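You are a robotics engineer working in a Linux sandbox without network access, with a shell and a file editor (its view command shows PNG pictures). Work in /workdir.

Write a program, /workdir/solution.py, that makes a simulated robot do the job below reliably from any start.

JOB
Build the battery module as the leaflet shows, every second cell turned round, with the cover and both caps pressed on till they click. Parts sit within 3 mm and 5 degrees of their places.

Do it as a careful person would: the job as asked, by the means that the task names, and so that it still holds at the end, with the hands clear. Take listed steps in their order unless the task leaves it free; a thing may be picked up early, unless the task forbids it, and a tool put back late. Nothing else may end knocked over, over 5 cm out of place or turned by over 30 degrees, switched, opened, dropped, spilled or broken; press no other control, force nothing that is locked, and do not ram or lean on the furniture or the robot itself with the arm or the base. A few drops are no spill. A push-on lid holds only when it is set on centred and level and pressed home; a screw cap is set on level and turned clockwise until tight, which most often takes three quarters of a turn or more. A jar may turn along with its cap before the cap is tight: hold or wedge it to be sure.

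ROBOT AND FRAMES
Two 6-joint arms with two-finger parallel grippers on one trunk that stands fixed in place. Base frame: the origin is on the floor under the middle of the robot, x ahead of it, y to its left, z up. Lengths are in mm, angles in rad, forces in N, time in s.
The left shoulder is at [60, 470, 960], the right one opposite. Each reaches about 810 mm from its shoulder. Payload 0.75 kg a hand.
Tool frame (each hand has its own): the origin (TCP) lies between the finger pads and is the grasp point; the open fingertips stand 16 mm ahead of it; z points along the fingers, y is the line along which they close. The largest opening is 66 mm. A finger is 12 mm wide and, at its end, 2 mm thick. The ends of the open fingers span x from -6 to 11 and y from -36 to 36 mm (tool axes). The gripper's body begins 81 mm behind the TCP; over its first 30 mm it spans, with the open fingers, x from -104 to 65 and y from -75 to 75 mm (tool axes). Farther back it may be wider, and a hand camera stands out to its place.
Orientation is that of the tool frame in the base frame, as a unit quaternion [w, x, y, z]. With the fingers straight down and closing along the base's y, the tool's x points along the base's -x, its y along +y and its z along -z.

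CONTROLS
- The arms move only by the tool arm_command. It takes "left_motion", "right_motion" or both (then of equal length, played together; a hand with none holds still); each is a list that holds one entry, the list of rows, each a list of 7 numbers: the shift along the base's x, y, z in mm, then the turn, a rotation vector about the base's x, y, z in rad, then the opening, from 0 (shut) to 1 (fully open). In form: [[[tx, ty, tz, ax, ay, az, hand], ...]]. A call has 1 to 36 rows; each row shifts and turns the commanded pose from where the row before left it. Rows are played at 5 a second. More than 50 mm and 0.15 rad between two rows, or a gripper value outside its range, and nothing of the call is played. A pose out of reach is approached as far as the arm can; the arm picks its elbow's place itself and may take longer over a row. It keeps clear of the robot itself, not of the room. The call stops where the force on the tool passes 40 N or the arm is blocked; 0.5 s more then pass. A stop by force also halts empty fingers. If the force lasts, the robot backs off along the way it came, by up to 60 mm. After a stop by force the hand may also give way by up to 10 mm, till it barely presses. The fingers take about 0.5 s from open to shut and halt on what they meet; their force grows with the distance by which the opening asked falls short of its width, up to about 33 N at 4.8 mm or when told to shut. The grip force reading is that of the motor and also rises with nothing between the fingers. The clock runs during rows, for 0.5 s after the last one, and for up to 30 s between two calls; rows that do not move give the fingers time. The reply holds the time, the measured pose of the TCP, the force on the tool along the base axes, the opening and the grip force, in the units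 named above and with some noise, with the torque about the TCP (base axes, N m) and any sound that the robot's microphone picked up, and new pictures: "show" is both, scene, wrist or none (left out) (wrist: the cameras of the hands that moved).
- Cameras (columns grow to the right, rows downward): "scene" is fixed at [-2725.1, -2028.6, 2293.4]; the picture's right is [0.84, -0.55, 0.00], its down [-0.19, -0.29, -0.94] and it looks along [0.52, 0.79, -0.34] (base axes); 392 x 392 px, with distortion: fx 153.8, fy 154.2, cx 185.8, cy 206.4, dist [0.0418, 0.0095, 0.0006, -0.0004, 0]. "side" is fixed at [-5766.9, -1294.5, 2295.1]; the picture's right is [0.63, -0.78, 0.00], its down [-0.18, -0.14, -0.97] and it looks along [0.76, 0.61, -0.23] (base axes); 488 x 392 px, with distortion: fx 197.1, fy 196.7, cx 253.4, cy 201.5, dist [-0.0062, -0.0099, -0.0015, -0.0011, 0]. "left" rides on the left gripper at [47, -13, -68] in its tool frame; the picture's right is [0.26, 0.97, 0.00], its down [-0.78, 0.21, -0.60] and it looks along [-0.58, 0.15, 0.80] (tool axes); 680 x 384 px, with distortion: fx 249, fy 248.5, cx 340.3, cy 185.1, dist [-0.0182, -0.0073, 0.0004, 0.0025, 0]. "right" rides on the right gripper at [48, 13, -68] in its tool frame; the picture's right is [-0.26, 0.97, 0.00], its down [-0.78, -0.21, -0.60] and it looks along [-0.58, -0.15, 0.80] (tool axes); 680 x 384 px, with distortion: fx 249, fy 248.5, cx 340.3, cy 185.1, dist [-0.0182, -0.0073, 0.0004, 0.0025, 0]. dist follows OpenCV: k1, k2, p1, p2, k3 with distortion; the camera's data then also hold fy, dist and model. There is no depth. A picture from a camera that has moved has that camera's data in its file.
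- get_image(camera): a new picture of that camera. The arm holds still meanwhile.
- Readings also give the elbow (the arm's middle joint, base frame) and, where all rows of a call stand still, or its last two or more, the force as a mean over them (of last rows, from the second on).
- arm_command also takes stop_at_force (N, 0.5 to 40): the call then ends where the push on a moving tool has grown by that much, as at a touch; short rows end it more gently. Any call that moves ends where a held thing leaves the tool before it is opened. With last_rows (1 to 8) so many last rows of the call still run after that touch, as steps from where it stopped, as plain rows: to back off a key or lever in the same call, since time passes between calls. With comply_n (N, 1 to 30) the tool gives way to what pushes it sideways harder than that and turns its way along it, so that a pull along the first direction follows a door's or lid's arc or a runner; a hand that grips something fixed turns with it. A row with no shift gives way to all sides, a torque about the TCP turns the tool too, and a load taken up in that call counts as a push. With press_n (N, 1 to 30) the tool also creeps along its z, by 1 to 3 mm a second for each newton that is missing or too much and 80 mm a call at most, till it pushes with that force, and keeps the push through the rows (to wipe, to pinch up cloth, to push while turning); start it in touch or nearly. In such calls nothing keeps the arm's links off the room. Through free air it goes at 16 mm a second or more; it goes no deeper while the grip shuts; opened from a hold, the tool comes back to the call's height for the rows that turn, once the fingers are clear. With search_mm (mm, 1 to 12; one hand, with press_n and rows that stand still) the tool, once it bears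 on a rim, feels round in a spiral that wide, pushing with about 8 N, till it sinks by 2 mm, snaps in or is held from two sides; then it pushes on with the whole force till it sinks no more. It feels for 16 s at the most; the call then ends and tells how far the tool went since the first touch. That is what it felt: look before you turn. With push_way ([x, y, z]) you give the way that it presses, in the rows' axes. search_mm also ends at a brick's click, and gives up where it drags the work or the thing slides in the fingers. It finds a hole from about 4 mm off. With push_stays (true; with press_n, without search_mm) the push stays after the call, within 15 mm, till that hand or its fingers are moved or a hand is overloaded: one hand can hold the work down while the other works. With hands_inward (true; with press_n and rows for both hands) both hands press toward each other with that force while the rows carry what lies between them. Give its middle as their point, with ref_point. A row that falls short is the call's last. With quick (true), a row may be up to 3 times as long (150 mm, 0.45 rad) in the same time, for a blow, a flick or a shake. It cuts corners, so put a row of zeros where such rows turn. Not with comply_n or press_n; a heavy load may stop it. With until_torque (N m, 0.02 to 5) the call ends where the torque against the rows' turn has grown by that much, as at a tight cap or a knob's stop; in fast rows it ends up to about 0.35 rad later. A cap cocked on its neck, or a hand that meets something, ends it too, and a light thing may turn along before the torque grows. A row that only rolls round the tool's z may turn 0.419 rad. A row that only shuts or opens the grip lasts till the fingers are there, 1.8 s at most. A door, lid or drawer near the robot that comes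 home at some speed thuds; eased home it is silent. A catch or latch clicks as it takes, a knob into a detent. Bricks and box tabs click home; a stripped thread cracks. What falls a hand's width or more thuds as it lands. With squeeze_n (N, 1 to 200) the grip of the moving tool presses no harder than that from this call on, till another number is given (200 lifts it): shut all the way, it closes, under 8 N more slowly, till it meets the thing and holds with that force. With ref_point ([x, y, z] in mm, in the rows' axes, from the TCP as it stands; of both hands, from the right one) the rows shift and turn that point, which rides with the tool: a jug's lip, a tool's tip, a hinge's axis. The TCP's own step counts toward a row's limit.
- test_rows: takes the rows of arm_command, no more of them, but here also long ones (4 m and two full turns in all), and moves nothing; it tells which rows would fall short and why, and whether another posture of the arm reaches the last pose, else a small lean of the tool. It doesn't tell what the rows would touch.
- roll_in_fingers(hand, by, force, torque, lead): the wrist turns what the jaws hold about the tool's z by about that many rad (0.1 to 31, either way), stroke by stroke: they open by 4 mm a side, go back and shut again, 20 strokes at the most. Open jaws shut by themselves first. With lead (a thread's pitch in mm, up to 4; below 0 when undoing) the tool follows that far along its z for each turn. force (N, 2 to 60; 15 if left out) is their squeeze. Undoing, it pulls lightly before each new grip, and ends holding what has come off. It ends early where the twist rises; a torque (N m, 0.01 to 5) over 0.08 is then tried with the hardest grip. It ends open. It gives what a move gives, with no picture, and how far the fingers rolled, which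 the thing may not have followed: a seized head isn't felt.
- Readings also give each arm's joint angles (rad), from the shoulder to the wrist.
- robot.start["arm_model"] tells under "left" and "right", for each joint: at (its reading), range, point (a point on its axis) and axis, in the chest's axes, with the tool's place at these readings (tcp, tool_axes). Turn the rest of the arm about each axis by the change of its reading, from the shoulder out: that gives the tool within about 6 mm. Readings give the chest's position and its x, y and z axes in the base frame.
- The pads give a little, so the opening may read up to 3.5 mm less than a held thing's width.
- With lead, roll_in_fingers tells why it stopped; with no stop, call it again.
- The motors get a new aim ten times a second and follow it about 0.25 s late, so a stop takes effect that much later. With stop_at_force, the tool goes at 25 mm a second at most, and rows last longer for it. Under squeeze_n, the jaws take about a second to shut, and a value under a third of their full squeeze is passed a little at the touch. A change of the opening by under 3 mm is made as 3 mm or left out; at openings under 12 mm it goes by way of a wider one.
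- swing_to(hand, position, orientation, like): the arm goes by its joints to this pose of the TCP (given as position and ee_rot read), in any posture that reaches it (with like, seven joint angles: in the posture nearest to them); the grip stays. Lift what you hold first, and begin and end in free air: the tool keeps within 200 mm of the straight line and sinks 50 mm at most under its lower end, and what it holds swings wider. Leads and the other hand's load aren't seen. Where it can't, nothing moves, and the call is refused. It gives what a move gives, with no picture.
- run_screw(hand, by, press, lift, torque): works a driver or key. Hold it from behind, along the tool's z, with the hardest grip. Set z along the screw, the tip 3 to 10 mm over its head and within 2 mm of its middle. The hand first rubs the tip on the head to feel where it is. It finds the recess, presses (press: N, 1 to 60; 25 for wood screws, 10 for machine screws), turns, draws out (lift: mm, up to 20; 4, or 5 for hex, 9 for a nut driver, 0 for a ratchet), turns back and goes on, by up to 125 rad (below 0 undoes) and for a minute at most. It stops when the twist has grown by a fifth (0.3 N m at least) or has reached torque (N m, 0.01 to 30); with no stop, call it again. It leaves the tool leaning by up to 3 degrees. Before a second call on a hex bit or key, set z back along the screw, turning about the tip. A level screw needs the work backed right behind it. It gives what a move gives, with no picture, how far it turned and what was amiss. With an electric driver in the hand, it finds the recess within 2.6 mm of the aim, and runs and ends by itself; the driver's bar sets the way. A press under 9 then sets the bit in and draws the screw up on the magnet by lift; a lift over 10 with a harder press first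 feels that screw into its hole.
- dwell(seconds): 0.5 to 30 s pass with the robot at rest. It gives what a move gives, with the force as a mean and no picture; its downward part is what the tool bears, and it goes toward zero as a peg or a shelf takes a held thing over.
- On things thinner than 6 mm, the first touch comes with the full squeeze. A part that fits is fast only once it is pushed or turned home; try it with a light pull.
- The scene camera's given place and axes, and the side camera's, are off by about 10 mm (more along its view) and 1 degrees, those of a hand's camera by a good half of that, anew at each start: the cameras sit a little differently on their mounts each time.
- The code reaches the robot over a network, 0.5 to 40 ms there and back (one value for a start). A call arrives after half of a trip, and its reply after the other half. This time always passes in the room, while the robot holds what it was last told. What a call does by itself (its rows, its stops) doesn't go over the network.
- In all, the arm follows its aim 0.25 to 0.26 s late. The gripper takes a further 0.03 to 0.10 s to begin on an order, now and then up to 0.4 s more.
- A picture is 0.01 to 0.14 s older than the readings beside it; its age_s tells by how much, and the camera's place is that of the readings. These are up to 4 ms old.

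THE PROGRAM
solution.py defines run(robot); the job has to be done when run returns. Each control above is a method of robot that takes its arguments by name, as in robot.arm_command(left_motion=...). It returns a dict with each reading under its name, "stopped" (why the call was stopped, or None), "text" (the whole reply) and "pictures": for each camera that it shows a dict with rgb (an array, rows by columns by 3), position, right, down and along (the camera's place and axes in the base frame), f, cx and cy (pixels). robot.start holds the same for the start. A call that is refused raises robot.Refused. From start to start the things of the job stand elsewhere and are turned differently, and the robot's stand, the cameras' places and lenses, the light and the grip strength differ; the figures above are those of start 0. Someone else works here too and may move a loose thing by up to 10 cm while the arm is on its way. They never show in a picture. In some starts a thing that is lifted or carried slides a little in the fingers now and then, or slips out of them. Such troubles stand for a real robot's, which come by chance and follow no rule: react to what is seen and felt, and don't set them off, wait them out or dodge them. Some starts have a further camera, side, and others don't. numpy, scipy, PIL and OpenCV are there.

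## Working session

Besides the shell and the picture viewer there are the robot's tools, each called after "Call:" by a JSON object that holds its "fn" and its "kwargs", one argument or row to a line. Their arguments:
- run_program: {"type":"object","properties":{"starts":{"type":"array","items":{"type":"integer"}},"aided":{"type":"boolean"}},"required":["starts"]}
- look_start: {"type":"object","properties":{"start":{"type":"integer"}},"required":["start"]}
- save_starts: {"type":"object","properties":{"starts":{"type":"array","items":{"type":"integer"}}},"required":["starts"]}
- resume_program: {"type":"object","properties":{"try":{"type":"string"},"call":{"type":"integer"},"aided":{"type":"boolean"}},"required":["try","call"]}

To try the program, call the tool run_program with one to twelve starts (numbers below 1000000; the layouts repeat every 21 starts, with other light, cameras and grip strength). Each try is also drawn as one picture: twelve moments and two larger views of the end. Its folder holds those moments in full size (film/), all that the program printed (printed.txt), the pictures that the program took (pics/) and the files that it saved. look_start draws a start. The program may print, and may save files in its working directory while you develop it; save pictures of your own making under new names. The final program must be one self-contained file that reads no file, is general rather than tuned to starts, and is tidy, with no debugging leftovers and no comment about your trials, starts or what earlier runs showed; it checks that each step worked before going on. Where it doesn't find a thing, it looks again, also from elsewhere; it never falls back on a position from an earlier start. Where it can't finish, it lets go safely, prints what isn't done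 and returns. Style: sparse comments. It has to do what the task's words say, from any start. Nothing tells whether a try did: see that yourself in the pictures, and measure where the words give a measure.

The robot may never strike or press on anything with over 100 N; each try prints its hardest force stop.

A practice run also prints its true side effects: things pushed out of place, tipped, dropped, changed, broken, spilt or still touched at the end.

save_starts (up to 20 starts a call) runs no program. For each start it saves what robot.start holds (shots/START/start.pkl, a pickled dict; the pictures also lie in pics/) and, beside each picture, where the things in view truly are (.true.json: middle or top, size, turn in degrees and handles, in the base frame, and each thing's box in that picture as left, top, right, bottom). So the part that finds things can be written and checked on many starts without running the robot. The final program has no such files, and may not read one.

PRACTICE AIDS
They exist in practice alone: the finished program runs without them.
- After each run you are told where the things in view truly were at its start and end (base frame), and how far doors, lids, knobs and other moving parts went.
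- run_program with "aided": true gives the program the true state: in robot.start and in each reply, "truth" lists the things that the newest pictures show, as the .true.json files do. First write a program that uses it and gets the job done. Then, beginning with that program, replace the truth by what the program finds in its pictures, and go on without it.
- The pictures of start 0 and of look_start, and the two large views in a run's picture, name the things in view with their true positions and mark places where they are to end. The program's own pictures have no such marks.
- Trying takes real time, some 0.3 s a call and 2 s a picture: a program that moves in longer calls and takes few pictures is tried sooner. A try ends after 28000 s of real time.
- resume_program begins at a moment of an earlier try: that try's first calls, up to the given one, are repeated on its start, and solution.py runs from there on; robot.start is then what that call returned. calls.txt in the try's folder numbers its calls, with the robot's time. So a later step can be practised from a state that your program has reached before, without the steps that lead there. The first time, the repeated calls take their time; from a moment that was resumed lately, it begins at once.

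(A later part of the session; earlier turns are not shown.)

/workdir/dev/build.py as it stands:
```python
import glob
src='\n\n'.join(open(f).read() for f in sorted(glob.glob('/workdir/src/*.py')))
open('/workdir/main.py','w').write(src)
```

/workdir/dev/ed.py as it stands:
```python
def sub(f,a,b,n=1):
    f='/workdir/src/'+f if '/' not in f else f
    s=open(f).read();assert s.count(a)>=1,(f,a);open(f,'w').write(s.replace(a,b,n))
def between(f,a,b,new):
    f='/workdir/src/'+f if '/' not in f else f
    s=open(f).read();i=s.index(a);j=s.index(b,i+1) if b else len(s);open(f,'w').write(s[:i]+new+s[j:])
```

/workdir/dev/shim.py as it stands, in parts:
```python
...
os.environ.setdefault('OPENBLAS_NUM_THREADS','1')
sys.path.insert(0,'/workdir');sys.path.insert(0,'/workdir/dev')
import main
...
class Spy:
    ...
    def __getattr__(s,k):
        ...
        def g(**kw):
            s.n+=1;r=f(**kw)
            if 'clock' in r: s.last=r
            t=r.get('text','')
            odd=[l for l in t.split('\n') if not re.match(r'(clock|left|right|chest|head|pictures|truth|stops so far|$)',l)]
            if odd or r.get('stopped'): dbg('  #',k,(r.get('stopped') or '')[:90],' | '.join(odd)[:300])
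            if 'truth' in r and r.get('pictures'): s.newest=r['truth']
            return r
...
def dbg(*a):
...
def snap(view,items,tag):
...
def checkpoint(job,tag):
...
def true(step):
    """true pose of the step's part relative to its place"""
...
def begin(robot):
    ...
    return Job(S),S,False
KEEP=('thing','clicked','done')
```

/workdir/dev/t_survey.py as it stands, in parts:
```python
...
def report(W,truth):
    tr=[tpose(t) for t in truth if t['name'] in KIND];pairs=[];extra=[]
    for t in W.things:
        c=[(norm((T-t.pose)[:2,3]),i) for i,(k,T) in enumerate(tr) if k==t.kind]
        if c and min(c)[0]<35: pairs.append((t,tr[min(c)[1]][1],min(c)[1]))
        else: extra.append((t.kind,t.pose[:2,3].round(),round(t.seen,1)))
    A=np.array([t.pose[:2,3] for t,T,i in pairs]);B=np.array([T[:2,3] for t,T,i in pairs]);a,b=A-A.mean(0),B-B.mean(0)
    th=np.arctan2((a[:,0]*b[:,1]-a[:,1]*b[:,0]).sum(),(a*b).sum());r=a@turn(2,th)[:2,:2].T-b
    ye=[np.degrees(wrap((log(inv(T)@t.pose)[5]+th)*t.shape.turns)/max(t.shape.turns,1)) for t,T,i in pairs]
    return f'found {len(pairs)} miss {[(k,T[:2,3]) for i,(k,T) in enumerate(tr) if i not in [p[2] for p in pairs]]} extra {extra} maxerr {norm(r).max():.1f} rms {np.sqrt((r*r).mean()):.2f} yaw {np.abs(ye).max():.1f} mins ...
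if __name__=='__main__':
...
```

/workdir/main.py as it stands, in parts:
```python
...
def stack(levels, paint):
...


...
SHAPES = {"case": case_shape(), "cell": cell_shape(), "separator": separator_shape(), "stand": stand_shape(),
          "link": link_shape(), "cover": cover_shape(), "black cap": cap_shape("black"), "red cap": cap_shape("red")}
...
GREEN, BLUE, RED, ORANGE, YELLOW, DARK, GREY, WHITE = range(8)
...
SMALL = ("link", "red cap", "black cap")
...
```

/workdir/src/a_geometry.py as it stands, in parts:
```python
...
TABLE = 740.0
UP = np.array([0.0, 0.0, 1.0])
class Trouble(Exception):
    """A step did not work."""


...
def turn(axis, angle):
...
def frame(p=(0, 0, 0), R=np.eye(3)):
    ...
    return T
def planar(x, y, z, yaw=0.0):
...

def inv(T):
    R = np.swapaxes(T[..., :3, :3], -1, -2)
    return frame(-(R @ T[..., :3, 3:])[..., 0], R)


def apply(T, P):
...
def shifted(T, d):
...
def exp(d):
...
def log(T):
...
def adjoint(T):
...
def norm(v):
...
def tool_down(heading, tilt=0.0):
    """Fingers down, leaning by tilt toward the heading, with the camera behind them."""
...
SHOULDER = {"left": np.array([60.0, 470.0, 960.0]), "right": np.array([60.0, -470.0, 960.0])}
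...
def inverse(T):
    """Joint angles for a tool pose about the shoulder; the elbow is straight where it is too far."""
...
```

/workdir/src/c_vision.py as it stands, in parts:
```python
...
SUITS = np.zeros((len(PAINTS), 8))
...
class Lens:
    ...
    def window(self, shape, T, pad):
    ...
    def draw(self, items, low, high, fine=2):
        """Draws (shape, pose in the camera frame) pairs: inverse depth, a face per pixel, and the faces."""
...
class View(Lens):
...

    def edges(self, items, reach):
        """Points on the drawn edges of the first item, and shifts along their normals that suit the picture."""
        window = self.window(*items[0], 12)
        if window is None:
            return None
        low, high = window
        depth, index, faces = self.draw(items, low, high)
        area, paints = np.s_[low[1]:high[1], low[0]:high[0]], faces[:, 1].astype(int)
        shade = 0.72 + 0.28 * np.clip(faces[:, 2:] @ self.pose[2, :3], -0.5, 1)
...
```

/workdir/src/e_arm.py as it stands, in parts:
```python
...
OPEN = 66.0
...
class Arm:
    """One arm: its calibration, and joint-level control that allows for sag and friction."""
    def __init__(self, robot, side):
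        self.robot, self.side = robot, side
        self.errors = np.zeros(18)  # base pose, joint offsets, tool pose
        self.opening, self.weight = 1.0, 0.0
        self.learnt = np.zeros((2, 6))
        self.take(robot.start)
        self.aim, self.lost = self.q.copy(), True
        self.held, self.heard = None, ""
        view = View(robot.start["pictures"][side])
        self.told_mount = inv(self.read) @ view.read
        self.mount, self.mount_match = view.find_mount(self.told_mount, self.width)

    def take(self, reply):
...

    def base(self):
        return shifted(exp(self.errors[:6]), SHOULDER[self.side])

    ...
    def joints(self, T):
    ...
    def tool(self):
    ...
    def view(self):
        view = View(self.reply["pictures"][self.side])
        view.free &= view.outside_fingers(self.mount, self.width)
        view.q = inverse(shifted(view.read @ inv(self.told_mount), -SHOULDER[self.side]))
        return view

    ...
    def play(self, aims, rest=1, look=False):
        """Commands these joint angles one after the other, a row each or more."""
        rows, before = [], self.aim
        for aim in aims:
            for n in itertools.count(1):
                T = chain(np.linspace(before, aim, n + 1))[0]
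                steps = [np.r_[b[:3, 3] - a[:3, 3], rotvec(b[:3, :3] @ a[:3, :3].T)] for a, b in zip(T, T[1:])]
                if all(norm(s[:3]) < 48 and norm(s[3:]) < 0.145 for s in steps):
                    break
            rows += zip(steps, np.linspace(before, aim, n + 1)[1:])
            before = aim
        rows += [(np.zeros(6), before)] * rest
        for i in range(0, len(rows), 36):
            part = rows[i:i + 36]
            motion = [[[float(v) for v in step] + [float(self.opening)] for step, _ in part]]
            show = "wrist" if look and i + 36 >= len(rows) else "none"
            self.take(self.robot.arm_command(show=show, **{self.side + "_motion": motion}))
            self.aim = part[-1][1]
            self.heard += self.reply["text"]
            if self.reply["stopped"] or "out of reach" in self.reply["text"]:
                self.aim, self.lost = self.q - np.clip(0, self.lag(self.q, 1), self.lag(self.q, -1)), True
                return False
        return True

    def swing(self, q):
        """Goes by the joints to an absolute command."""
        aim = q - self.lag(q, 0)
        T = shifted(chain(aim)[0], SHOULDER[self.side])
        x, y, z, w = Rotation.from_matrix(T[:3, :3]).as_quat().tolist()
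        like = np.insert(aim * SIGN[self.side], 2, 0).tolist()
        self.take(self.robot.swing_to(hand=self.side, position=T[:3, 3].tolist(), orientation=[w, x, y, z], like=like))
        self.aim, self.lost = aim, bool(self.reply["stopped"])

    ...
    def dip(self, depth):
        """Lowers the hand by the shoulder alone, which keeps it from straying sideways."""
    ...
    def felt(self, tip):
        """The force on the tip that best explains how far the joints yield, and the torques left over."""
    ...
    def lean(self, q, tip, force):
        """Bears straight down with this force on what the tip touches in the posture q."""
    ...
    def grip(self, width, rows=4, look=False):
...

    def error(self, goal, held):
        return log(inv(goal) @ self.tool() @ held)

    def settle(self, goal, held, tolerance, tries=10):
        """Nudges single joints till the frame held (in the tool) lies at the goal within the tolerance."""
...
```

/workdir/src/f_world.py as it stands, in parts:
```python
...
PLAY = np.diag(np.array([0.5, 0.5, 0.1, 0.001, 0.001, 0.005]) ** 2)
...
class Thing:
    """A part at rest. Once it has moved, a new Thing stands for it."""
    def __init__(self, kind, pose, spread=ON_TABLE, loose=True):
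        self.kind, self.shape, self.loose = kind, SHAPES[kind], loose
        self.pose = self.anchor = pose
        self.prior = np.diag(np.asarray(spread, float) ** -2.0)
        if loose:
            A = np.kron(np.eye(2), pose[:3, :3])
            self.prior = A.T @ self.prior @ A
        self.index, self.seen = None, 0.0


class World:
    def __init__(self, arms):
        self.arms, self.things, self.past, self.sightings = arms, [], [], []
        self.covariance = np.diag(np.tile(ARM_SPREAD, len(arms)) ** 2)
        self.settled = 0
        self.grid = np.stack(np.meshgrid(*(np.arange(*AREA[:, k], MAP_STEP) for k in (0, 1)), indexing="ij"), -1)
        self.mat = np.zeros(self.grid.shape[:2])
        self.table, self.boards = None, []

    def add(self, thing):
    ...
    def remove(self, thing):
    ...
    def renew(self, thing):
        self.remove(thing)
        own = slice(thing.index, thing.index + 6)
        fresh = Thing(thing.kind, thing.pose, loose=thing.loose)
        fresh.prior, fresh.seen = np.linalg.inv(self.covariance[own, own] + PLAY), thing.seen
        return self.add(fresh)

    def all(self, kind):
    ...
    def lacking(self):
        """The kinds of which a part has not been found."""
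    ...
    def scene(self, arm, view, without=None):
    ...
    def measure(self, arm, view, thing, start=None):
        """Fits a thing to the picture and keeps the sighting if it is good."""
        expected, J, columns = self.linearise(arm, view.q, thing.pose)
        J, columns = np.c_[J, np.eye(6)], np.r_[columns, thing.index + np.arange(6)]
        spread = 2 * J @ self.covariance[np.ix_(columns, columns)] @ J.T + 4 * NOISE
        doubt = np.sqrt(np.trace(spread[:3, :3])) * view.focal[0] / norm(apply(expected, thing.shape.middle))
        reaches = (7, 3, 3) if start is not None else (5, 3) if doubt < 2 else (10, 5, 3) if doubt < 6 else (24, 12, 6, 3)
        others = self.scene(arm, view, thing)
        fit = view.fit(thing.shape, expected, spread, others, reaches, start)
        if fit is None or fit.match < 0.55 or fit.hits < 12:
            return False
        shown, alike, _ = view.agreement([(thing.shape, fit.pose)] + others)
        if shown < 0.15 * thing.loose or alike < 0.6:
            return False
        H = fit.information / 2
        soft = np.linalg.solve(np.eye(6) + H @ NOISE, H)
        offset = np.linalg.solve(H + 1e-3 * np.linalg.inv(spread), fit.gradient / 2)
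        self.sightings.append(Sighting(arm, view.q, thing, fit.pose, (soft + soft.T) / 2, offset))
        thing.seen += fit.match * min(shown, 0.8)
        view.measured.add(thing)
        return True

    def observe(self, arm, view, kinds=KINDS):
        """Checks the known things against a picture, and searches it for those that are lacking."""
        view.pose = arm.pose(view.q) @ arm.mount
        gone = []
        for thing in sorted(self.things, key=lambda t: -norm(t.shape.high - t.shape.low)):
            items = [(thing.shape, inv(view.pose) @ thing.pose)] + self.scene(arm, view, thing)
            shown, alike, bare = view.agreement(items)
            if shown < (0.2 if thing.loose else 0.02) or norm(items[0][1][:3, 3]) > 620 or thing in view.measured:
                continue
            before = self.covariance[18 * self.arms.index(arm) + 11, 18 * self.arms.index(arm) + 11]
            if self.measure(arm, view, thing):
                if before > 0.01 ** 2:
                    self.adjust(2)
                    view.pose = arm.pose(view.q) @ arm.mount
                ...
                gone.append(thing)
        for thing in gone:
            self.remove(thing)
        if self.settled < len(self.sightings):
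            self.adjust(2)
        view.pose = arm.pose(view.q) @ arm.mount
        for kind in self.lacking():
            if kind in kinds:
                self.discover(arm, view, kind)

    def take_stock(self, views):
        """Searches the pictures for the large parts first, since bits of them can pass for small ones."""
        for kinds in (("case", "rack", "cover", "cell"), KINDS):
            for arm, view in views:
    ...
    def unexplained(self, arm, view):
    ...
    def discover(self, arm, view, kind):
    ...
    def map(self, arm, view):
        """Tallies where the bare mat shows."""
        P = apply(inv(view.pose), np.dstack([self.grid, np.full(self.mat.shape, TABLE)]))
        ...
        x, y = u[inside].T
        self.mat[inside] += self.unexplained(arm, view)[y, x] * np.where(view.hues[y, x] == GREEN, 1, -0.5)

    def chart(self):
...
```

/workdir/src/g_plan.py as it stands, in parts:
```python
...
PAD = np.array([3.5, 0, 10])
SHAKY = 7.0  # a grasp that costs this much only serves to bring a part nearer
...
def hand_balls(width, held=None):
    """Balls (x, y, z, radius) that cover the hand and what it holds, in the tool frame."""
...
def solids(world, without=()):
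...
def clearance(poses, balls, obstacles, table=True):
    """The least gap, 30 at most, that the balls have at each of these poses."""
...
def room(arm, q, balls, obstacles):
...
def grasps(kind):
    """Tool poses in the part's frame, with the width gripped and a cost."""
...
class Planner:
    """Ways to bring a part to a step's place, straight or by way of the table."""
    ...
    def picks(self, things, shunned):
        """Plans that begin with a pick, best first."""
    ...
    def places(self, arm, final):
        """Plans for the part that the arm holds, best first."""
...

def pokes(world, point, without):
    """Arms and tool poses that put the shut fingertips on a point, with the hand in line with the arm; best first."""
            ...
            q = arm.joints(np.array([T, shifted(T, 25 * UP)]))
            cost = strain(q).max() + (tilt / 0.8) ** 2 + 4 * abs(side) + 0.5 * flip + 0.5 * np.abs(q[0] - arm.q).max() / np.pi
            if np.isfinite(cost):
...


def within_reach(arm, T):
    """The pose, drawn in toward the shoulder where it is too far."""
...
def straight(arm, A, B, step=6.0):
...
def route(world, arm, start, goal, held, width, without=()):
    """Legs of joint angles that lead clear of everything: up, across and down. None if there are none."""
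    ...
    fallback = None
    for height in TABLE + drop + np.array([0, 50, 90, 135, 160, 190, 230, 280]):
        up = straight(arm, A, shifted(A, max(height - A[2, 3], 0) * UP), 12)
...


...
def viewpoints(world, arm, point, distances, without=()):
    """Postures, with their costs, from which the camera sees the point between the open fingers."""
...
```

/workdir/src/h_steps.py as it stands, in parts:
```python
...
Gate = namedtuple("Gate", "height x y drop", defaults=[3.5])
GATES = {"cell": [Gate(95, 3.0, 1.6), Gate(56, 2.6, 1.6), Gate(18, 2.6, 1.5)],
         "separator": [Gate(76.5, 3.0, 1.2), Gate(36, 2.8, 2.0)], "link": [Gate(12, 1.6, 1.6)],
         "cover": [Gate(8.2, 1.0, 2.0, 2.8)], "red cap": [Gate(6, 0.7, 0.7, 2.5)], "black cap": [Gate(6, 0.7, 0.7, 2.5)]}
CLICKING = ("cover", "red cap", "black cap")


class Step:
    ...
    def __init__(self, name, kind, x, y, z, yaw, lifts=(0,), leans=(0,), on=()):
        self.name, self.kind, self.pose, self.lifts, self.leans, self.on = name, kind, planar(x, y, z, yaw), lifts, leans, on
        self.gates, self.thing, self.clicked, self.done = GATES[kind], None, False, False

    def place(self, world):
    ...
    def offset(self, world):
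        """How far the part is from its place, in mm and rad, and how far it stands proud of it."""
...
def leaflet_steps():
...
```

```bash
cd /workdir
cat > /tmp/e.py <<'E'
import sys; sys.path.insert(0,'/workdir/dev')
from ed import *
sub('e_arm.py','''        view.q = inverse(shifted(view.read @ inv(self.told_mount), -SHOULDER[self.side]))
''','''        view.q = inverse(frame(self.read[:3, 3] - SHOULDER[self.side], (view.read @ inv(self.told_mount))[:3, :3]))
''')
sub('e_arm.py','''    def base(self):''','''    def call(self, control, **arguments):
        try:
            self.take(getattr(self.robot, control)(**arguments))
        except self.robot.Refused as refusal:
            raise Trouble(str(refusal)) from refusal
        self.snaps += "snap" in self.reply["text"]

    def base(self):''')
sub('e_arm.py','self.held, self.heard = None, ""','self.held, self.snaps = None, 0')
sub('e_arm.py','''self.take(self.robot.arm_command(show=show, **{self.side + "_motion": motion}))''','''self.call("arm_command", show=show, **{self.side + "_motion": motion})''')
sub('e_arm.py','''            self.heard += self.reply["text"]
''','')
sub('e_arm.py','''self.take(self.robot.swing_to(hand=self.side, position=T[:3, 3].tolist(), orientation=[w, x, y, z], like=like))''','''self.call("swing_to", hand=self.side, position=T[:3, 3].tolist(), orientation=[w, x, y, z], like=like)''')
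sub('e_arm.py','''    def error(self, goal''','''    def holds(self):
        return self.width > max(self.held.width - 5, 0.6)

    def error(self, goal''')
sub('h_steps.py','[Gate(6, 0.7, 0.7, 2.5)], "black cap": [Gate(6, 0.7, 0.7, 2.5)]','[Gate(6, 1.2, 1.2, 2.3)], "black cap": [Gate(6, 1.2, 1.2, 2.3)]')
sub('h_steps.py','CLICKING = ("cover", "red cap", "black cap")\n','''CLICKING = ("cover", "red cap", "black cap")
TOPS = {"cell": 95.0, "separator": 93.2, "link": 16.0, "cover": 51.0, "red cap": 22.0, "black cap": 22.0}
''')
sub('g_plan.py','''    for height in TABLE + drop + np.array([0, 50, 90, 135, 160, 190, 230, 280]):''','''    low, high = [0, 50, 90], [135, 160, 190, 230, 280]
    for height in TABLE + drop + np.array(low + high if norm((A - B)[:2, 3]) < 120 else high + low[::-1]):''')
sub('f_world.py','''        """Tallies where the bare mat shows."""''','''        """Tallies where the bare mat shows, and tells where it does from close by."""''')
sub('f_world.py','''        self.mat[inside] += self.unexplained(arm, view)[y, x] * np.where(view.hues[y, x] == GREEN, 1, -0.5)
''','''        tally = np.zeros(self.mat.shape)
        tally[inside] = self.unexplained(arm, view)[y, x] * np.where(view.hues[y, x] == GREEN, 1, -0.5)
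        self.mat += tally
        return (tally > 0) & (norm(P) < 480)
''')
E
python3 /tmp/e.py; cat > src/i_job.py <<'E'
# ---------------------------------------------------------------- the job

# Where the left hand surveys the table from: x, y, z, heading and tilt in degrees. The right hand mirrors it.
SURVEY = [(270, 560, 1040, 0, -15), (290, 330, 1040, -5, -20), (290, 110, 1030, -15, -10), (440, 90, 1000, -40, 0),
          (470, 250, 1010, 20, -10), (500, 480, 1020, -10, -10), (420, 330, 1020, -100, -20)]
PARKED = (310, 500, 1030, 0, 0)
SEATED = np.diag([0.8, 0.5, 0.8, 0.015, 0.03, 0.015]) ** 2
SLIPPED = np.diag([3, 0.5, 3, 0.02, 0.1, 0.02]) ** 2
IN_SEAT = (1, 1, 1.2, 0.02, 0.02, 0.02)
WEIGHT = {"cell": 5.0}
PECKS, ATTEMPTS = 14, 16
FORCES = (6, 12, 16, 20, 23, 26, 28, 30, 32)


class Held:
    """A part between the fingers, with its pose in the tool frame."""

    def __init__(self, kind, pose, width, firm):
        self.kind, self.shape, self.pose, self.width, self.firm = kind, SHAPES[kind], pose, width, firm


def posture(arm, x, y, z, heading, tilt):
    s = np.sign(SHOULDER[arm.side][1])
    return arm.joints(frame((x, s * y, z), tool_down(np.radians(s * heading), np.radians(tilt))))


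class Job:
    def __init__(self, robot):
        self.arms = [Arm(robot, side) for side in SHOULDER]
        self.world, self.steps = World(self.arms), leaflet_steps()
        self.misses, self.planner, self.active = [], None, self.arms[0]

    # ------------------------------------------------------------ moving and looking

    def travel(self, arm, q, look=False, without=()):
        for other in self.arms:
            if other is not arm and norm(other.tool()[:3, 3] - other.pose(posture(other, *PARKED))[:3, 3]) > 60:
                self.park(other)
        self.active = arm
        self.move(arm, q, look, without)

    def move(self, arm, q, look=False, without=()):
        legs = route(self.world, arm, arm.q, q, arm.held, arm.width, without)
        if legs is None:
            raise Trouble("no clear way")
        speed = 28 if arm.held else 42
        if arm.lost:
            self.glide(arm, legs[:1], speed)
            arm.swing(legs[1][0])
            legs = legs[1:]
        self.glide(arm, legs, speed, learn=0.3, look=look)

    def glide(self, arm, legs, speed, **options):
        if not arm.glide(legs, speed, **options):
            raise Trouble(arm.reply["stopped"] or "out of reach")
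        if arm.held and not arm.holds():
            raise Trouble(f"the {arm.held.kind} slipped out")

    def park(self, arm):
        self.move(arm, posture(arm, *PARKED))

    def shift(self, arm, T, speed=12, **options):
        self.glide(arm, [straight(arm, arm.tool(), T)], speed, **options)

    def see(self, arm):
        view = arm.view()
        self.world.observe(arm, view)
        view.bare = self.world.map(arm, view)
        snap(view, self.world.scene(arm, view), "see")  # DBG
        return view

    def survey(self):
        views = []
        for arm in self.arms:
            arm.swing(posture(arm, *PARKED))
        for arm in self.arms:
            for spot in SURVEY:
                if arm.glide([np.linspace(arm.q, posture(arm, *spot), 20)], learn=0.3, look=True):
                    views.append((arm, arm.view()))
            arm.glide([np.linspace(arm.q, posture(arm, *PARKED), 20)], learn=0.3)
        self.world.take_stock(views)

    def look_at(self, point, distances, earlier=(), without=()):
        """Takes a picture of the point, from a side other than the earlier places of the camera."""
        options = [(cost + sum(4 * max(1 - norm(eye - e) / 130, 0) for e in earlier) + 0.7 * (arm is not self.active), arm, q)
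                   for arm in self.arms for cost, q, eye in viewpoints(self.world, arm, point, distances, without)]
        for _, arm, q in sorted(options, key=lambda o: o[0])[:8]:
            if route(self.world, arm, arm.q, q, None, arm.width) is not None:
                self.travel(arm, q)
                arm.grip(OPEN, 3, look=True)
                return self.see(arm)

    def hunt(self, kind):
        """Looks for a lacking part: round its last place, where the mat has been hidden, and then all over."""
        world, eyes = self.world, []
        odds = 1 + 8.0 * (world.mat < 1)
        if kind in world.lost:
            odds += 60 * np.exp(-(norm(world.grid - world.lost[kind]) / 110) ** 2)
        spots = frame(np.dstack([world.grid, np.full(odds.shape, TABLE + 5)]).reshape(-1, 3))
        odds *= world.table & (clearance(spots, np.zeros((1, 4)), solids(world), False).reshape(odds.shape) > 5)
        for _ in range(14):
            spot = world.grid.reshape(-1, 2)[cv2.blur(odds, (31, 31)).argmax()]
            view = self.look_at(np.r_[spot, TABLE + 10], (230, 320, 420), eyes)
            dbg("hunt", kind, spot, view is not None)  # DBG
            odds *= 1 - 0.6 * np.exp(-(norm(world.grid - spot) / 120) ** 2)
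            if view:
                eyes.append(view.pose[:3, 3])
                odds[view.bare] *= 0.1
            if kind not in world.lacking():
                return
        raise Trouble(f"no {kind} found")

    # ------------------------------------------------------------ picking

    def shunned(self, arm, thing):
        G = grasps(thing.kind)
        costs = np.zeros(len(G.cost))
        for a, T in self.misses:
            costs += 2.5 * (a is arm) * (np.abs((thing.pose @ G.pose - T) * (100, 100, 100, 1)).max((1, 2)) < 25)
        return costs

    def hover(self, arm, T):
        """A posture drawn back from this tool pose, so that the camera shows what the fingers were at."""
        for back, up in ((45, 12), (35, 22), (60, 30), (20, 25), (0, 30)):
            q = arm.joints(within_reach(arm, shifted(T @ frame((0, 0, -back)), up * UP)))
            if room(arm, q[None], hand_balls(OPEN), solids(self.world))[0] > 4 and route(self.world, arm, arm.q, q, None, arm.width):
                return q

    def fetch(self, step):
        things = [thing for thing in self.world.all(step.kind) if thing.loose]
        things = [thing for thing in things if norm((thing.pose - step.place(self.world))[:2, 3]) < 60] or things
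        if not things:
            return self.hunt(step.kind)
        self.planner = Planner(self.world, step)
        for plan in self.planner.picks(things, self.shunned)[:12]:
            arm, G = plan.arm, grasps(step.kind)
            pose, width = G.pose[plan.grasp], G.width[plan.grasp]
            T = plan.thing.pose @ planar(0, 0, 0, plan.tweak.skew) @ pose
            hover = self.hover(arm, T)
            if hover is not None:
                dbg("pick", step.name, arm.side, plan.thing.pose[:3, 3], "cost %.1f" % plan.cost, plan.tweak, plan.final, "tilt %.0f" % np.degrees(np.arccos(-pose[2, 2])), width)  # DBG
                return self.pick(plan, Held(step.kind, inv(pose), width, G.cost[plan.grasp] < SHAKY), hover)
        for thing in things:
            self.look_at(apply(thing.pose, thing.shape.middle), (170, 250), without=[thing])
        raise Trouble(f"no way to pick the {step.kind}")

    def pick(self, plan, held, hover):
        arm, thing = plan.arm, plan.thing
        before, opening = thing.pose, min(held.width + 2 * plan.tweak.spare, OPEN)
        self.travel(arm, hover)
        arm.grip(OPEN, 3, look=True)
        view = self.see(arm)
        pose = thing.pose @ planar(0, 0, 0, plan.tweak.skew)
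        T = pose @ inv(held.pose)
        if thing not in self.world.things or norm((thing.pose - before)[:3, 3]) > 12:
            return dbg("moved")  # DBG
            return
        self.misses.append((arm, T))
        if thing not in view.measured:
            self.look_at(apply(thing.pose, thing.shape.middle), (170, 250), [view.pose[:3, 3]], [thing])
            raise Trouble(f"the {thing.kind} does not show clearly")
        if room(arm, arm.joints(T[None]), hand_balls(opening), solids(self.world, [thing]))[0] < 0:
            raise Trouble(f"something is in the way of the {thing.kind}")
        pad = frame(apply(T, PAD), pose[:3, :3])
        arm.grip(opening, 2)
        over = arm.joints(shifted(T, 18 * UP))
        leg = straight(arm, arm.tool(), arm.pose(over))
        if room(arm, leg, hand_balls(arm.width), solids(self.world)).min() > 3:
            self.glide(arm, [leg], 14, learn=0.3)
        else:
            self.move(arm, over)
        arm.settle(shifted(pad, 18 * UP), inv(T) @ pad, (2.5, 2.5, 3, 0.03, 0.03, 0.03), 3)
        self.shift(arm, T, 8)
        arm.settle(pad, inv(T) @ pad, (1.5, 1.5, 1.2, 0.03, 0.03, 0.03), 5)
        dbg("at pick", arm.error(pad, inv(T) @ pad))  # DBG
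        arm.grip(0, 6)
        dbg("width", arm.width, arm.error(pad, inv(T) @ pad))  # DBG
        if not max(held.width - 4.5, 0.6) < arm.width < held.width + 9:
            arm.grip(max(opening, arm.width + 8))
            raise Trouble(f"missed the {thing.kind}")
        held.pose = inv(arm.tool()) @ pose
        held.pose[1, 3] -= apply(held.pose @ inv(pose), pad[:3, 3])[1]
        self.world.remove(thing)
        arm.held, arm.weight = held, WEIGHT.get(thing.kind, 0.0)
        self.shift(arm, shifted(arm.tool(), 40 * UP), 10, look=True)
        self.check_grip(arm, 1)
        self.misses.pop()

    def check_grip(self, arm, firm=0.25):
        """Measures how the part sits in the fingers. Only a clearly better fit counts as a slip."""
        view, held = arm.view(), arm.held
        view.pose = arm.pose(view.q) @ arm.mount
        others, A = self.world.scene(arm, view)[:-1], adjoint(inv(frame(-PAD) @ held.pose))
        expected = inv(arm.mount) @ held.pose
        best = view.fit(held.shape, expected, A @ SEATED @ A.T * firm ** 2, others, (10, 5, 3) if firm > 0.5 else (3,))
        bar = 1.2 * best.match + 0.05 if best else 0
        for angle in (0, 0.25, -0.25, 0.5, -0.5):
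            if bar < 0.92:
                start = inv(arm.mount) @ frame(PAD, turn(1, angle)) @ frame(-PAD) @ held.pose
                fit = view.fit(held.shape, start, A @ SLIPPED @ A.T, others, (24, 12, 6, 3, 3))
                if fit and fit.match > bar:
                    dbg("slip?", best and best.match, fit.match)  # DBG
                    best, bar = fit, fit.match + 0.02
        dbg("grip", best and (best.match, best.hits, log(inv(expected) @ best.pose)), arm.width)  # DBG
        snap(view, [(held.shape, best.pose if best else expected)] + others, "grip")  # DBG
        if best is None or best.match < 0.4:
            raise Trouble(f"the {held.kind} does not show in the fingers")
        held.pose = arm.mount @ best.pose

    # ------------------------------------------------------------ placing

    def unload(self, arm, step):
        held = arm.held
        for plan in itertools.islice(self.planner.places(arm, held.firm), 8):
            height = step.gates[0].height + 20 if plan.final else 15
            above = arm.joints(within_reach(arm, shifted(plan.goal, height * UP) @ inv(held.pose)))
            if route(self.world, arm, arm.q, above, held, arm.width) is not None:
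                dbg("place", step.name, plan.goal[:3, 3], "cost %.1f" % plan.cost, plan.lift, plan.final)  # DBG
                self.travel(arm, above, look=True)
                checkpoint(self, "above")  # DBG
                return self.insert(arm, step, plan) if plan.final else self.set_down(arm, plan.goal)
        raise Trouble(f"no way to place the {held.kind}")

    def set_down(self, arm, place):
        held = arm.held
        self.check_grip(arm)
        self.shift(arm, shifted(place, 5 * UP) @ inv(held.pose), 8, learn=0.3)
        arm.settle(shifted(place, 5 * UP), held.pose, (6, 6, 3, 0.02, 0.02, 0.08), 4)
        self.shift(arm, shifted(arm.tool(), (TABLE - 2 - (arm.tool() @ held.pose)[2, 3]) * UP), 4)
        T = arm.tool() @ held.pose
        dbg("set down", log(inv(place) @ T))  # DBG
        self.release(arm, 8)
        self.world.add(Thing(held.kind, planar(*T[:2, 3], TABLE, np.arctan2(T[1, 0], T[0, 0])), (3, 3, 0.1, 0.001, 0.001, 0.05)))
        self.shift(arm, shifted(arm.tool(), 35 * UP))

    def release(self, arm, spare):
        arm.grip(arm.held.width + 2 * spare, 4)
        arm.held, arm.weight = None, 0.0

    def loosen(self):
        """Allows for the module having given a little."""
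        self.world.renew(self.world.all("case")[0])
        for step in self.steps:
            step.thing = step.thing and self.world.renew(step.thing)

    def expect(self, step, pose):
        self.world.remove(step.thing)
        step.thing = None
        self.loosen()
        step.thing = self.world.add(Thing(step.kind, pose, IN_SEAT, loose=False))

    def pass_gate(self, arm, goal, gate):
        """Pecks at the likeliest spot that is left till the part sinks in, and tells where that was."""
        held, spots = arm.held, np.stack(np.mgrid[-4:4.1:0.5, -4:4.1:0.5], -1).reshape(-1, 2)
        height, play = gate.height, np.array([gate.x, gate.y])
        chance = 1 / (1 + norm(spots) ** 2 / 4) ** 2
        fits = np.exp(-(((spots[:, None] - spots) / play) ** 2).sum(2) / 1.5)
        size = held.shape.high - held.shape.low
        tolerance = np.r_[0.55 * play, 1.5, 0.017, 0.017, 0.8 * play.min() / size[:2].max() if held.shape.turns else 0.3]
        for peck in range(PECKS):
            aim = goal @ frame(np.r_[spots[(fits @ chance).argmax()], 0])
            self.shift(arm, shifted(aim, (height + 4) * UP) @ inv(held.pose), 8)
            ok = arm.settle(shifted(aim, (height + 3) * UP), held.pose, tolerance, 6)
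            before = arm.error(goal, held.pose)
            arm.dip(before[2] - height + 7)
            after = arm.error(goal, held.pose)
            dbg("gate", height, log(inv(goal) @ aim)[:2], ok, before, after, arm.force)  # DBG
            if after[2] < height - gate.drop:
                return aim
            chance *= 1 - 0.85 * fits[norm(spots - (2 * before + after)[:2] / 3).argmin()]
            self.shift(arm, shifted(arm.tool(), (height + 4 - after[2]) * UP), 4, look=True)
            self.check_grip(arm)
        raise Trouble(f"the {held.kind} does not go in")

    def insert(self, arm, step, plan):
        held, own = arm.held, inv(step.seat(self.world)) @ plan.goal
        self.check_grip(arm)
        self.see(arm)
        goal = step.seat(self.world) @ own
        for gate in step.gates:
            if gate.height > plan.lift:
                goal = self.pass_gate(arm, goal, gate)
        if step.kind in CLICKING:
            goal = shifted(goal, max(arm.error(goal, held.pose)[2], 0) * UP)
        elif arm.error(goal, held.pose)[2] > plan.lift + 1:
            self.shift(arm, shifted(goal, plan.lift * UP) @ inv(held.pose), 6)
        dbg("end", arm.error(goal, held.pose), arm.force)  # DBG
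        self.release(arm, 3)
        self.expect(step, goal @ frame(R=inv(own)[:3, :3] @ turn(2, np.arctan2(own[1, 0], own[0, 0]))))
        T = arm.tool()
        self.shift(arm, shifted(T, 25 * UP))
        hover = self.hover(arm, T)
        if hover is not None:
            self.move(arm, hover)
            arm.grip(OPEN, 3, look=True)
            self.see(arm)
        dbg("placed", step.thing.seen, step.offset(self.world), true(step))  # DBG

    # ------------------------------------------------------------ pressing and checking

    def press(self, step, forces):
        """Presses straight down on a part's top, harder and harder till it clicks; tells how proud it stands then."""
        seat = step.seat(self.world)
        goal = frame(np.r_[(seat if step.kind in SMALL else step.thing.pose)[:2, 3], seat[2, 3] + TOPS[step.kind]])
        proud = max(step.offset(self.world)[2], 0)
        for arm, T, tip in pokes(self.world, goal[:3, 3], [step.thing], self.active)[:8]:
            above = arm.joints(shifted(T, (proud + 20) * UP))
            if route(self.world, arm, arm.q, above, None, arm.width) is not None:
                break
        else:
            raise Trouble(f"no way to press the {step.kind}")
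        self.travel(arm, above)
        arm.grip(0, 3)
        held = inv(T) @ goal
        self.shift(arm, shifted(T, (proud + 7) * UP), 8)
        arm.settle(shifted(goal, (proud + 6) * UP), held, (1.2, 1.2, 2.5, 0.04, 0.04, 0.1), 6)
        for _ in range(3):
            height = arm.error(goal, held)[2]
            arm.dip(min(height + 4, 14))
            if height < 10:
                break
        q, snaps, touch = arm.q, arm.snaps, arm.error(goal, held)
        dbg("touch", arm.side, np.degrees(np.arccos(-T[2, 2])), touch)  # DBG
        for force in forces:
            pressed = arm.lean(q, tip, force)
            now = arm.error(goal, held)
            dbg("lean", force, now[:3], arm.force, arm.felt(tip)[0])  # DBG
            home = arm.snaps > snaps if step.kind in CLICKING else now[2] < 1.5
            if home or not pressed or norm((now - touch)[:2]) > 6:
                break
        step.clicked |= arm.snaps > snaps
        arm.lean(q, tip, 0)
        self.expect(step, shifted(seat, (not home) * max(now[2], 0) * UP))
        self.shift(arm, shifted(arm.tool(), 25 * UP))
        return home

    def inspect(self, step):
        """Looks at a part in the module, from several sides if need be, and tells whether it is in its place."""
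        eyes = []
        while True:
            distance, angle, _ = step.offset(self.world)
            if step.thing.seen and distance < 2.7 and angle < 0.07:
                return True
            if len(eyes) == 2:
                return False
            view = self.look_at(apply(step.thing.pose, TOPS[step.kind] * UP), (120, 160), eyes, [step.thing])
            eyes.append(view.pose[:3, 3] if view else np.zeros(3))
            dbg("inspect", step.thing.seen, step.offset(self.world), true(step))  # DBG

    def finish(self, step):
        if step.kind in CLICKING + ("link",) and not step.pressed:
            step.pressed = any(self.press(step, FORCES) for _ in range(3))
            if not step.pressed:
                raise Stuck(f"the {step.kind} does not go home")
        step.done = self.inspect(step)
        if not step.done:
            raise Stuck(f"the {step.kind} is not in its place")

    def recover(self):
        for arm in self.arms:
            if arm.held and not arm.holds():
                self.world.lost[arm.held.kind] = (arm.tool() @ arm.held.pose)[:2, 3]
                arm.held, arm.weight = None, 0.0

    def achieve(self, step):
        for _ in range(ATTEMPTS):
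            checkpoint(self, step.name)  # DBG
            carrier = next((arm for arm in self.arms if arm.held), None)
            try:
                if carrier:
                    self.unload(carrier, step)
                elif not self.world.all("case"):
                    self.hunt("case")
                elif step.thing is None:
                    self.fetch(step)
                else:
                    self.finish(step)
                    return
            except Trouble as trouble:
                dbg("TROUBLE", str(trouble)[:100])  # DBG
                self.recover()
        raise Stuck(step.name)
E
cat > /tmp/e.py <<'E'
import sys; sys.path.insert(0,'/workdir/dev')
from ed import *
sub('a_geometry.py','''    """A step did not work."""
''','''    """Something did not work and may be tried again."""


class Stuck(Exception):
    """The job cannot go on."""
''')
sub('h_steps.py','self.gates, self.thing, self.clicked, self.done = GATES[kind], None, False, False','self.gates, self.thing = GATES[kind], None\n        self.clicked = self.pressed = self.done = False')
sub('g_plan.py','def pokes(world, point, without):','def pokes(world, point, without, favourite):')
sub('g_plan.py','+ 0.5 * flip + 0.5 * np.abs(q[0] - arm.q).max() / np.pi','+ 0.5 * flip + 0.5 * (arm is not favourite)')
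sub('f_world.py','self.table, self.boards = None, []','self.table, self.boards, self.lost = None, [], {}')
sub('f_world.py','''        for thing in gone:
            self.remove(thing)
''','''        for thing in gone:
            self.remove(thing)
            self.lost[thing.kind] = thing.pose[:2, 3]
''')
sub('/workdir/dev/shim.py',"KEEP=('thing','clicked','done')","KEEP=('thing','clicked','done','pressed')")
sub('/workdir/dev/shim.py',"(r.get('stopped') or '')[:90],' | '.join(odd)[:300]","' | '.join(odd)[:170]")
E
python3 /tmp/e.py; python3 dev/build.py; cat > dev/sol_std.py <<'E'
import sys
sys.path.insert(0,'/workdir/dev')
from shim import *
def run(robot):
    job,S,resumed=begin(robot)
    try:
        if not resumed: job.survey()
        dbg('lacking',job.world.lacking(),[b[0][:3,3] for b in job.world.boards])
        for step in job.steps:
            if not step.done: job.achieve(step)
        for arm in job.arms: job.park(arm)
        dbg('FINISHED');print('finished')
    except Exception: dbg(traceback.format_exc());print(traceback.format_exc()[-80:])
E
cp dev/sol_std.py solution.py; python3 dev/t_survey.py 4 8 9 10 14 19
```

```text
4 found 15 miss [] extra [] maxerr 1.8 rms 0.65 yaw 0.4 minseen 2.4 past 0 6.1s
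8 found 15 miss [] extra [] maxerr 1.2 rms 0.53 yaw 179.7 minseen 1.6 past 1 5.8s
9 found 15 miss [] extra [] maxerr 2.0 rms 0.69 yaw 0.5 minseen 1.6 past 0 5.5s
10 found 15 miss [] extra [] maxerr 1.3 rms 0.50 yaw 1.2 minseen 1.7 past 0 5.6s
14 found 15 miss [] extra [] maxerr 1.8 rms 0.65 yaw 0.6 minseen 1.6 past 0 4.2s
19 found 14 miss [('black cap', array([688., 250.]))] extra [] maxerr 2.0 rms 0.67 yaw 0.4 minseen 2.3 past 2 5.5s
```

```bash
cd /workdir && cat > /tmp/e.py <<'E'
import sys; sys.path.insert(0,'/workdir/dev')
from ed import *
sub('c_vision.py','''    def edges(self, items''','''    def favour(self, items):
        """By how many pixels the first item suits the picture better as it is than turned round."""
        (shape, T), suits = items[0], []
        low, high = self.window(shape, T, 6)
        area = np.s_[low[1]:high[1], low[0]:high[0]]
        for pose in (T, T @ HALF_TURN):
            _, index, faces = self.draw([(shape, pose)] + items[1:], low, high, 1)
            suits.append(SUITS[faces[index, 1].astype(int), self.hues[area]] * (faces[index, 0] == 0))
        return (suits[0] - suits[1])[self.free[area]].sum()

    def edges(self, items''')
sub('a_geometry.py','''def inv(T):''','''HALF_TURN = planar(0, 0, 0, np.pi)


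def inv(T):''')
sub('f_world.py','self.index, self.seen = None, 0.0','self.index, self.seen, self.favour = None, 0.0, 0.0')
sub('f_world.py','''fresh.prior, fresh.seen = np.linalg.inv(self.covariance[own, own] + PLAY), thing.seen
''','''fresh.prior, fresh.seen, fresh.favour = np.linalg.inv(self.covariance[own, own] + PLAY), thing.seen, thing.favour
''')
sub('f_world.py','''        view.measured.add(thing)
''','''        if thing.kind in ("cell", "cover"):
            thing.favour += view.favour([(thing.shape, fit.pose)] + others)
        view.measured.add(thing)
''')
sub('f_world.py','''            if kind in kinds:
                self.discover(arm, view, kind)
''','''            if kind in kinds:
                self.discover(arm, view, kind)
        for thing in [t for t in self.things if t.loose and t.favour < -8]:
            self.remove(thing)
            self.measure(arm, view, self.add(Thing(thing.kind, thing.pose @ HALF_TURN, NEARBY)))
''')
sub('f_world.py','NOISE = ','NEARBY = np.array([3, 3, 0.1, 0.001, 0.001, 0.05])\nNOISE = ')
sub('i_job.py','(3, 3, 0.1, 0.001, 0.001, 0.05)))','NEARBY))')
sub('i_job.py','''if step.thing.seen and distance < 2.7 and angle < 0.07:''','''if step.thing.seen and step.thing.favour >= 0 and distance < 2.7 and angle < 0.07:''')
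sub('/workdir/dev/t_survey.py',"""minseen {min(t.seen for t in W.things):.1f}'""","""minseen {min(t.seen for t in W.things):.1f} favour {[int(t.favour) for t in W.things if t.kind in ("cell","cover")]}'""")
E
python3 /tmp/e.py; python3 dev/build.py;  python3 dev/t_survey.py 4 8 9 10 14 19
```

```text
4 found 15 miss [] extra [] maxerr 1.8 rms 0.65 yaw 0.4 minseen 2.4 favour [4612, 2035, 2237, 2449, 11317] past 0 6.6s
8 found 15 miss [] extra [] maxerr 1.3 rms 0.53 yaw 0.5 minseen 1.6 favour [1948, 1609, 1913, 3138, 6291] past 2 6.0s
9 found 15 miss [] extra [] maxerr 2.0 rms 0.69 yaw 0.5 minseen 1.6 favour [1717, 1670, 3005, 722, 1186] past 0 5.1s
10 found 15 miss [] extra [] maxerr 1.3 rms 0.50 yaw 1.2 minseen 1.7 favour [3325, 1650, 2918, 7527, 938] past 0 5.4s
14 found 15 miss [] extra [] maxerr 1.8 rms 0.65 yaw 0.6 minseen 1.6 favour [2552, 2188, 2837, 5225, 2572] past 0 4.6s
19 found 14 miss [('black cap', array([688., 250.]))] extra [] maxerr 2.0 rms 0.67 yaw 0.4 minseen 2.3 favour [2774, 2247, 2406, 3409, 11007] past 2 5.9s
```

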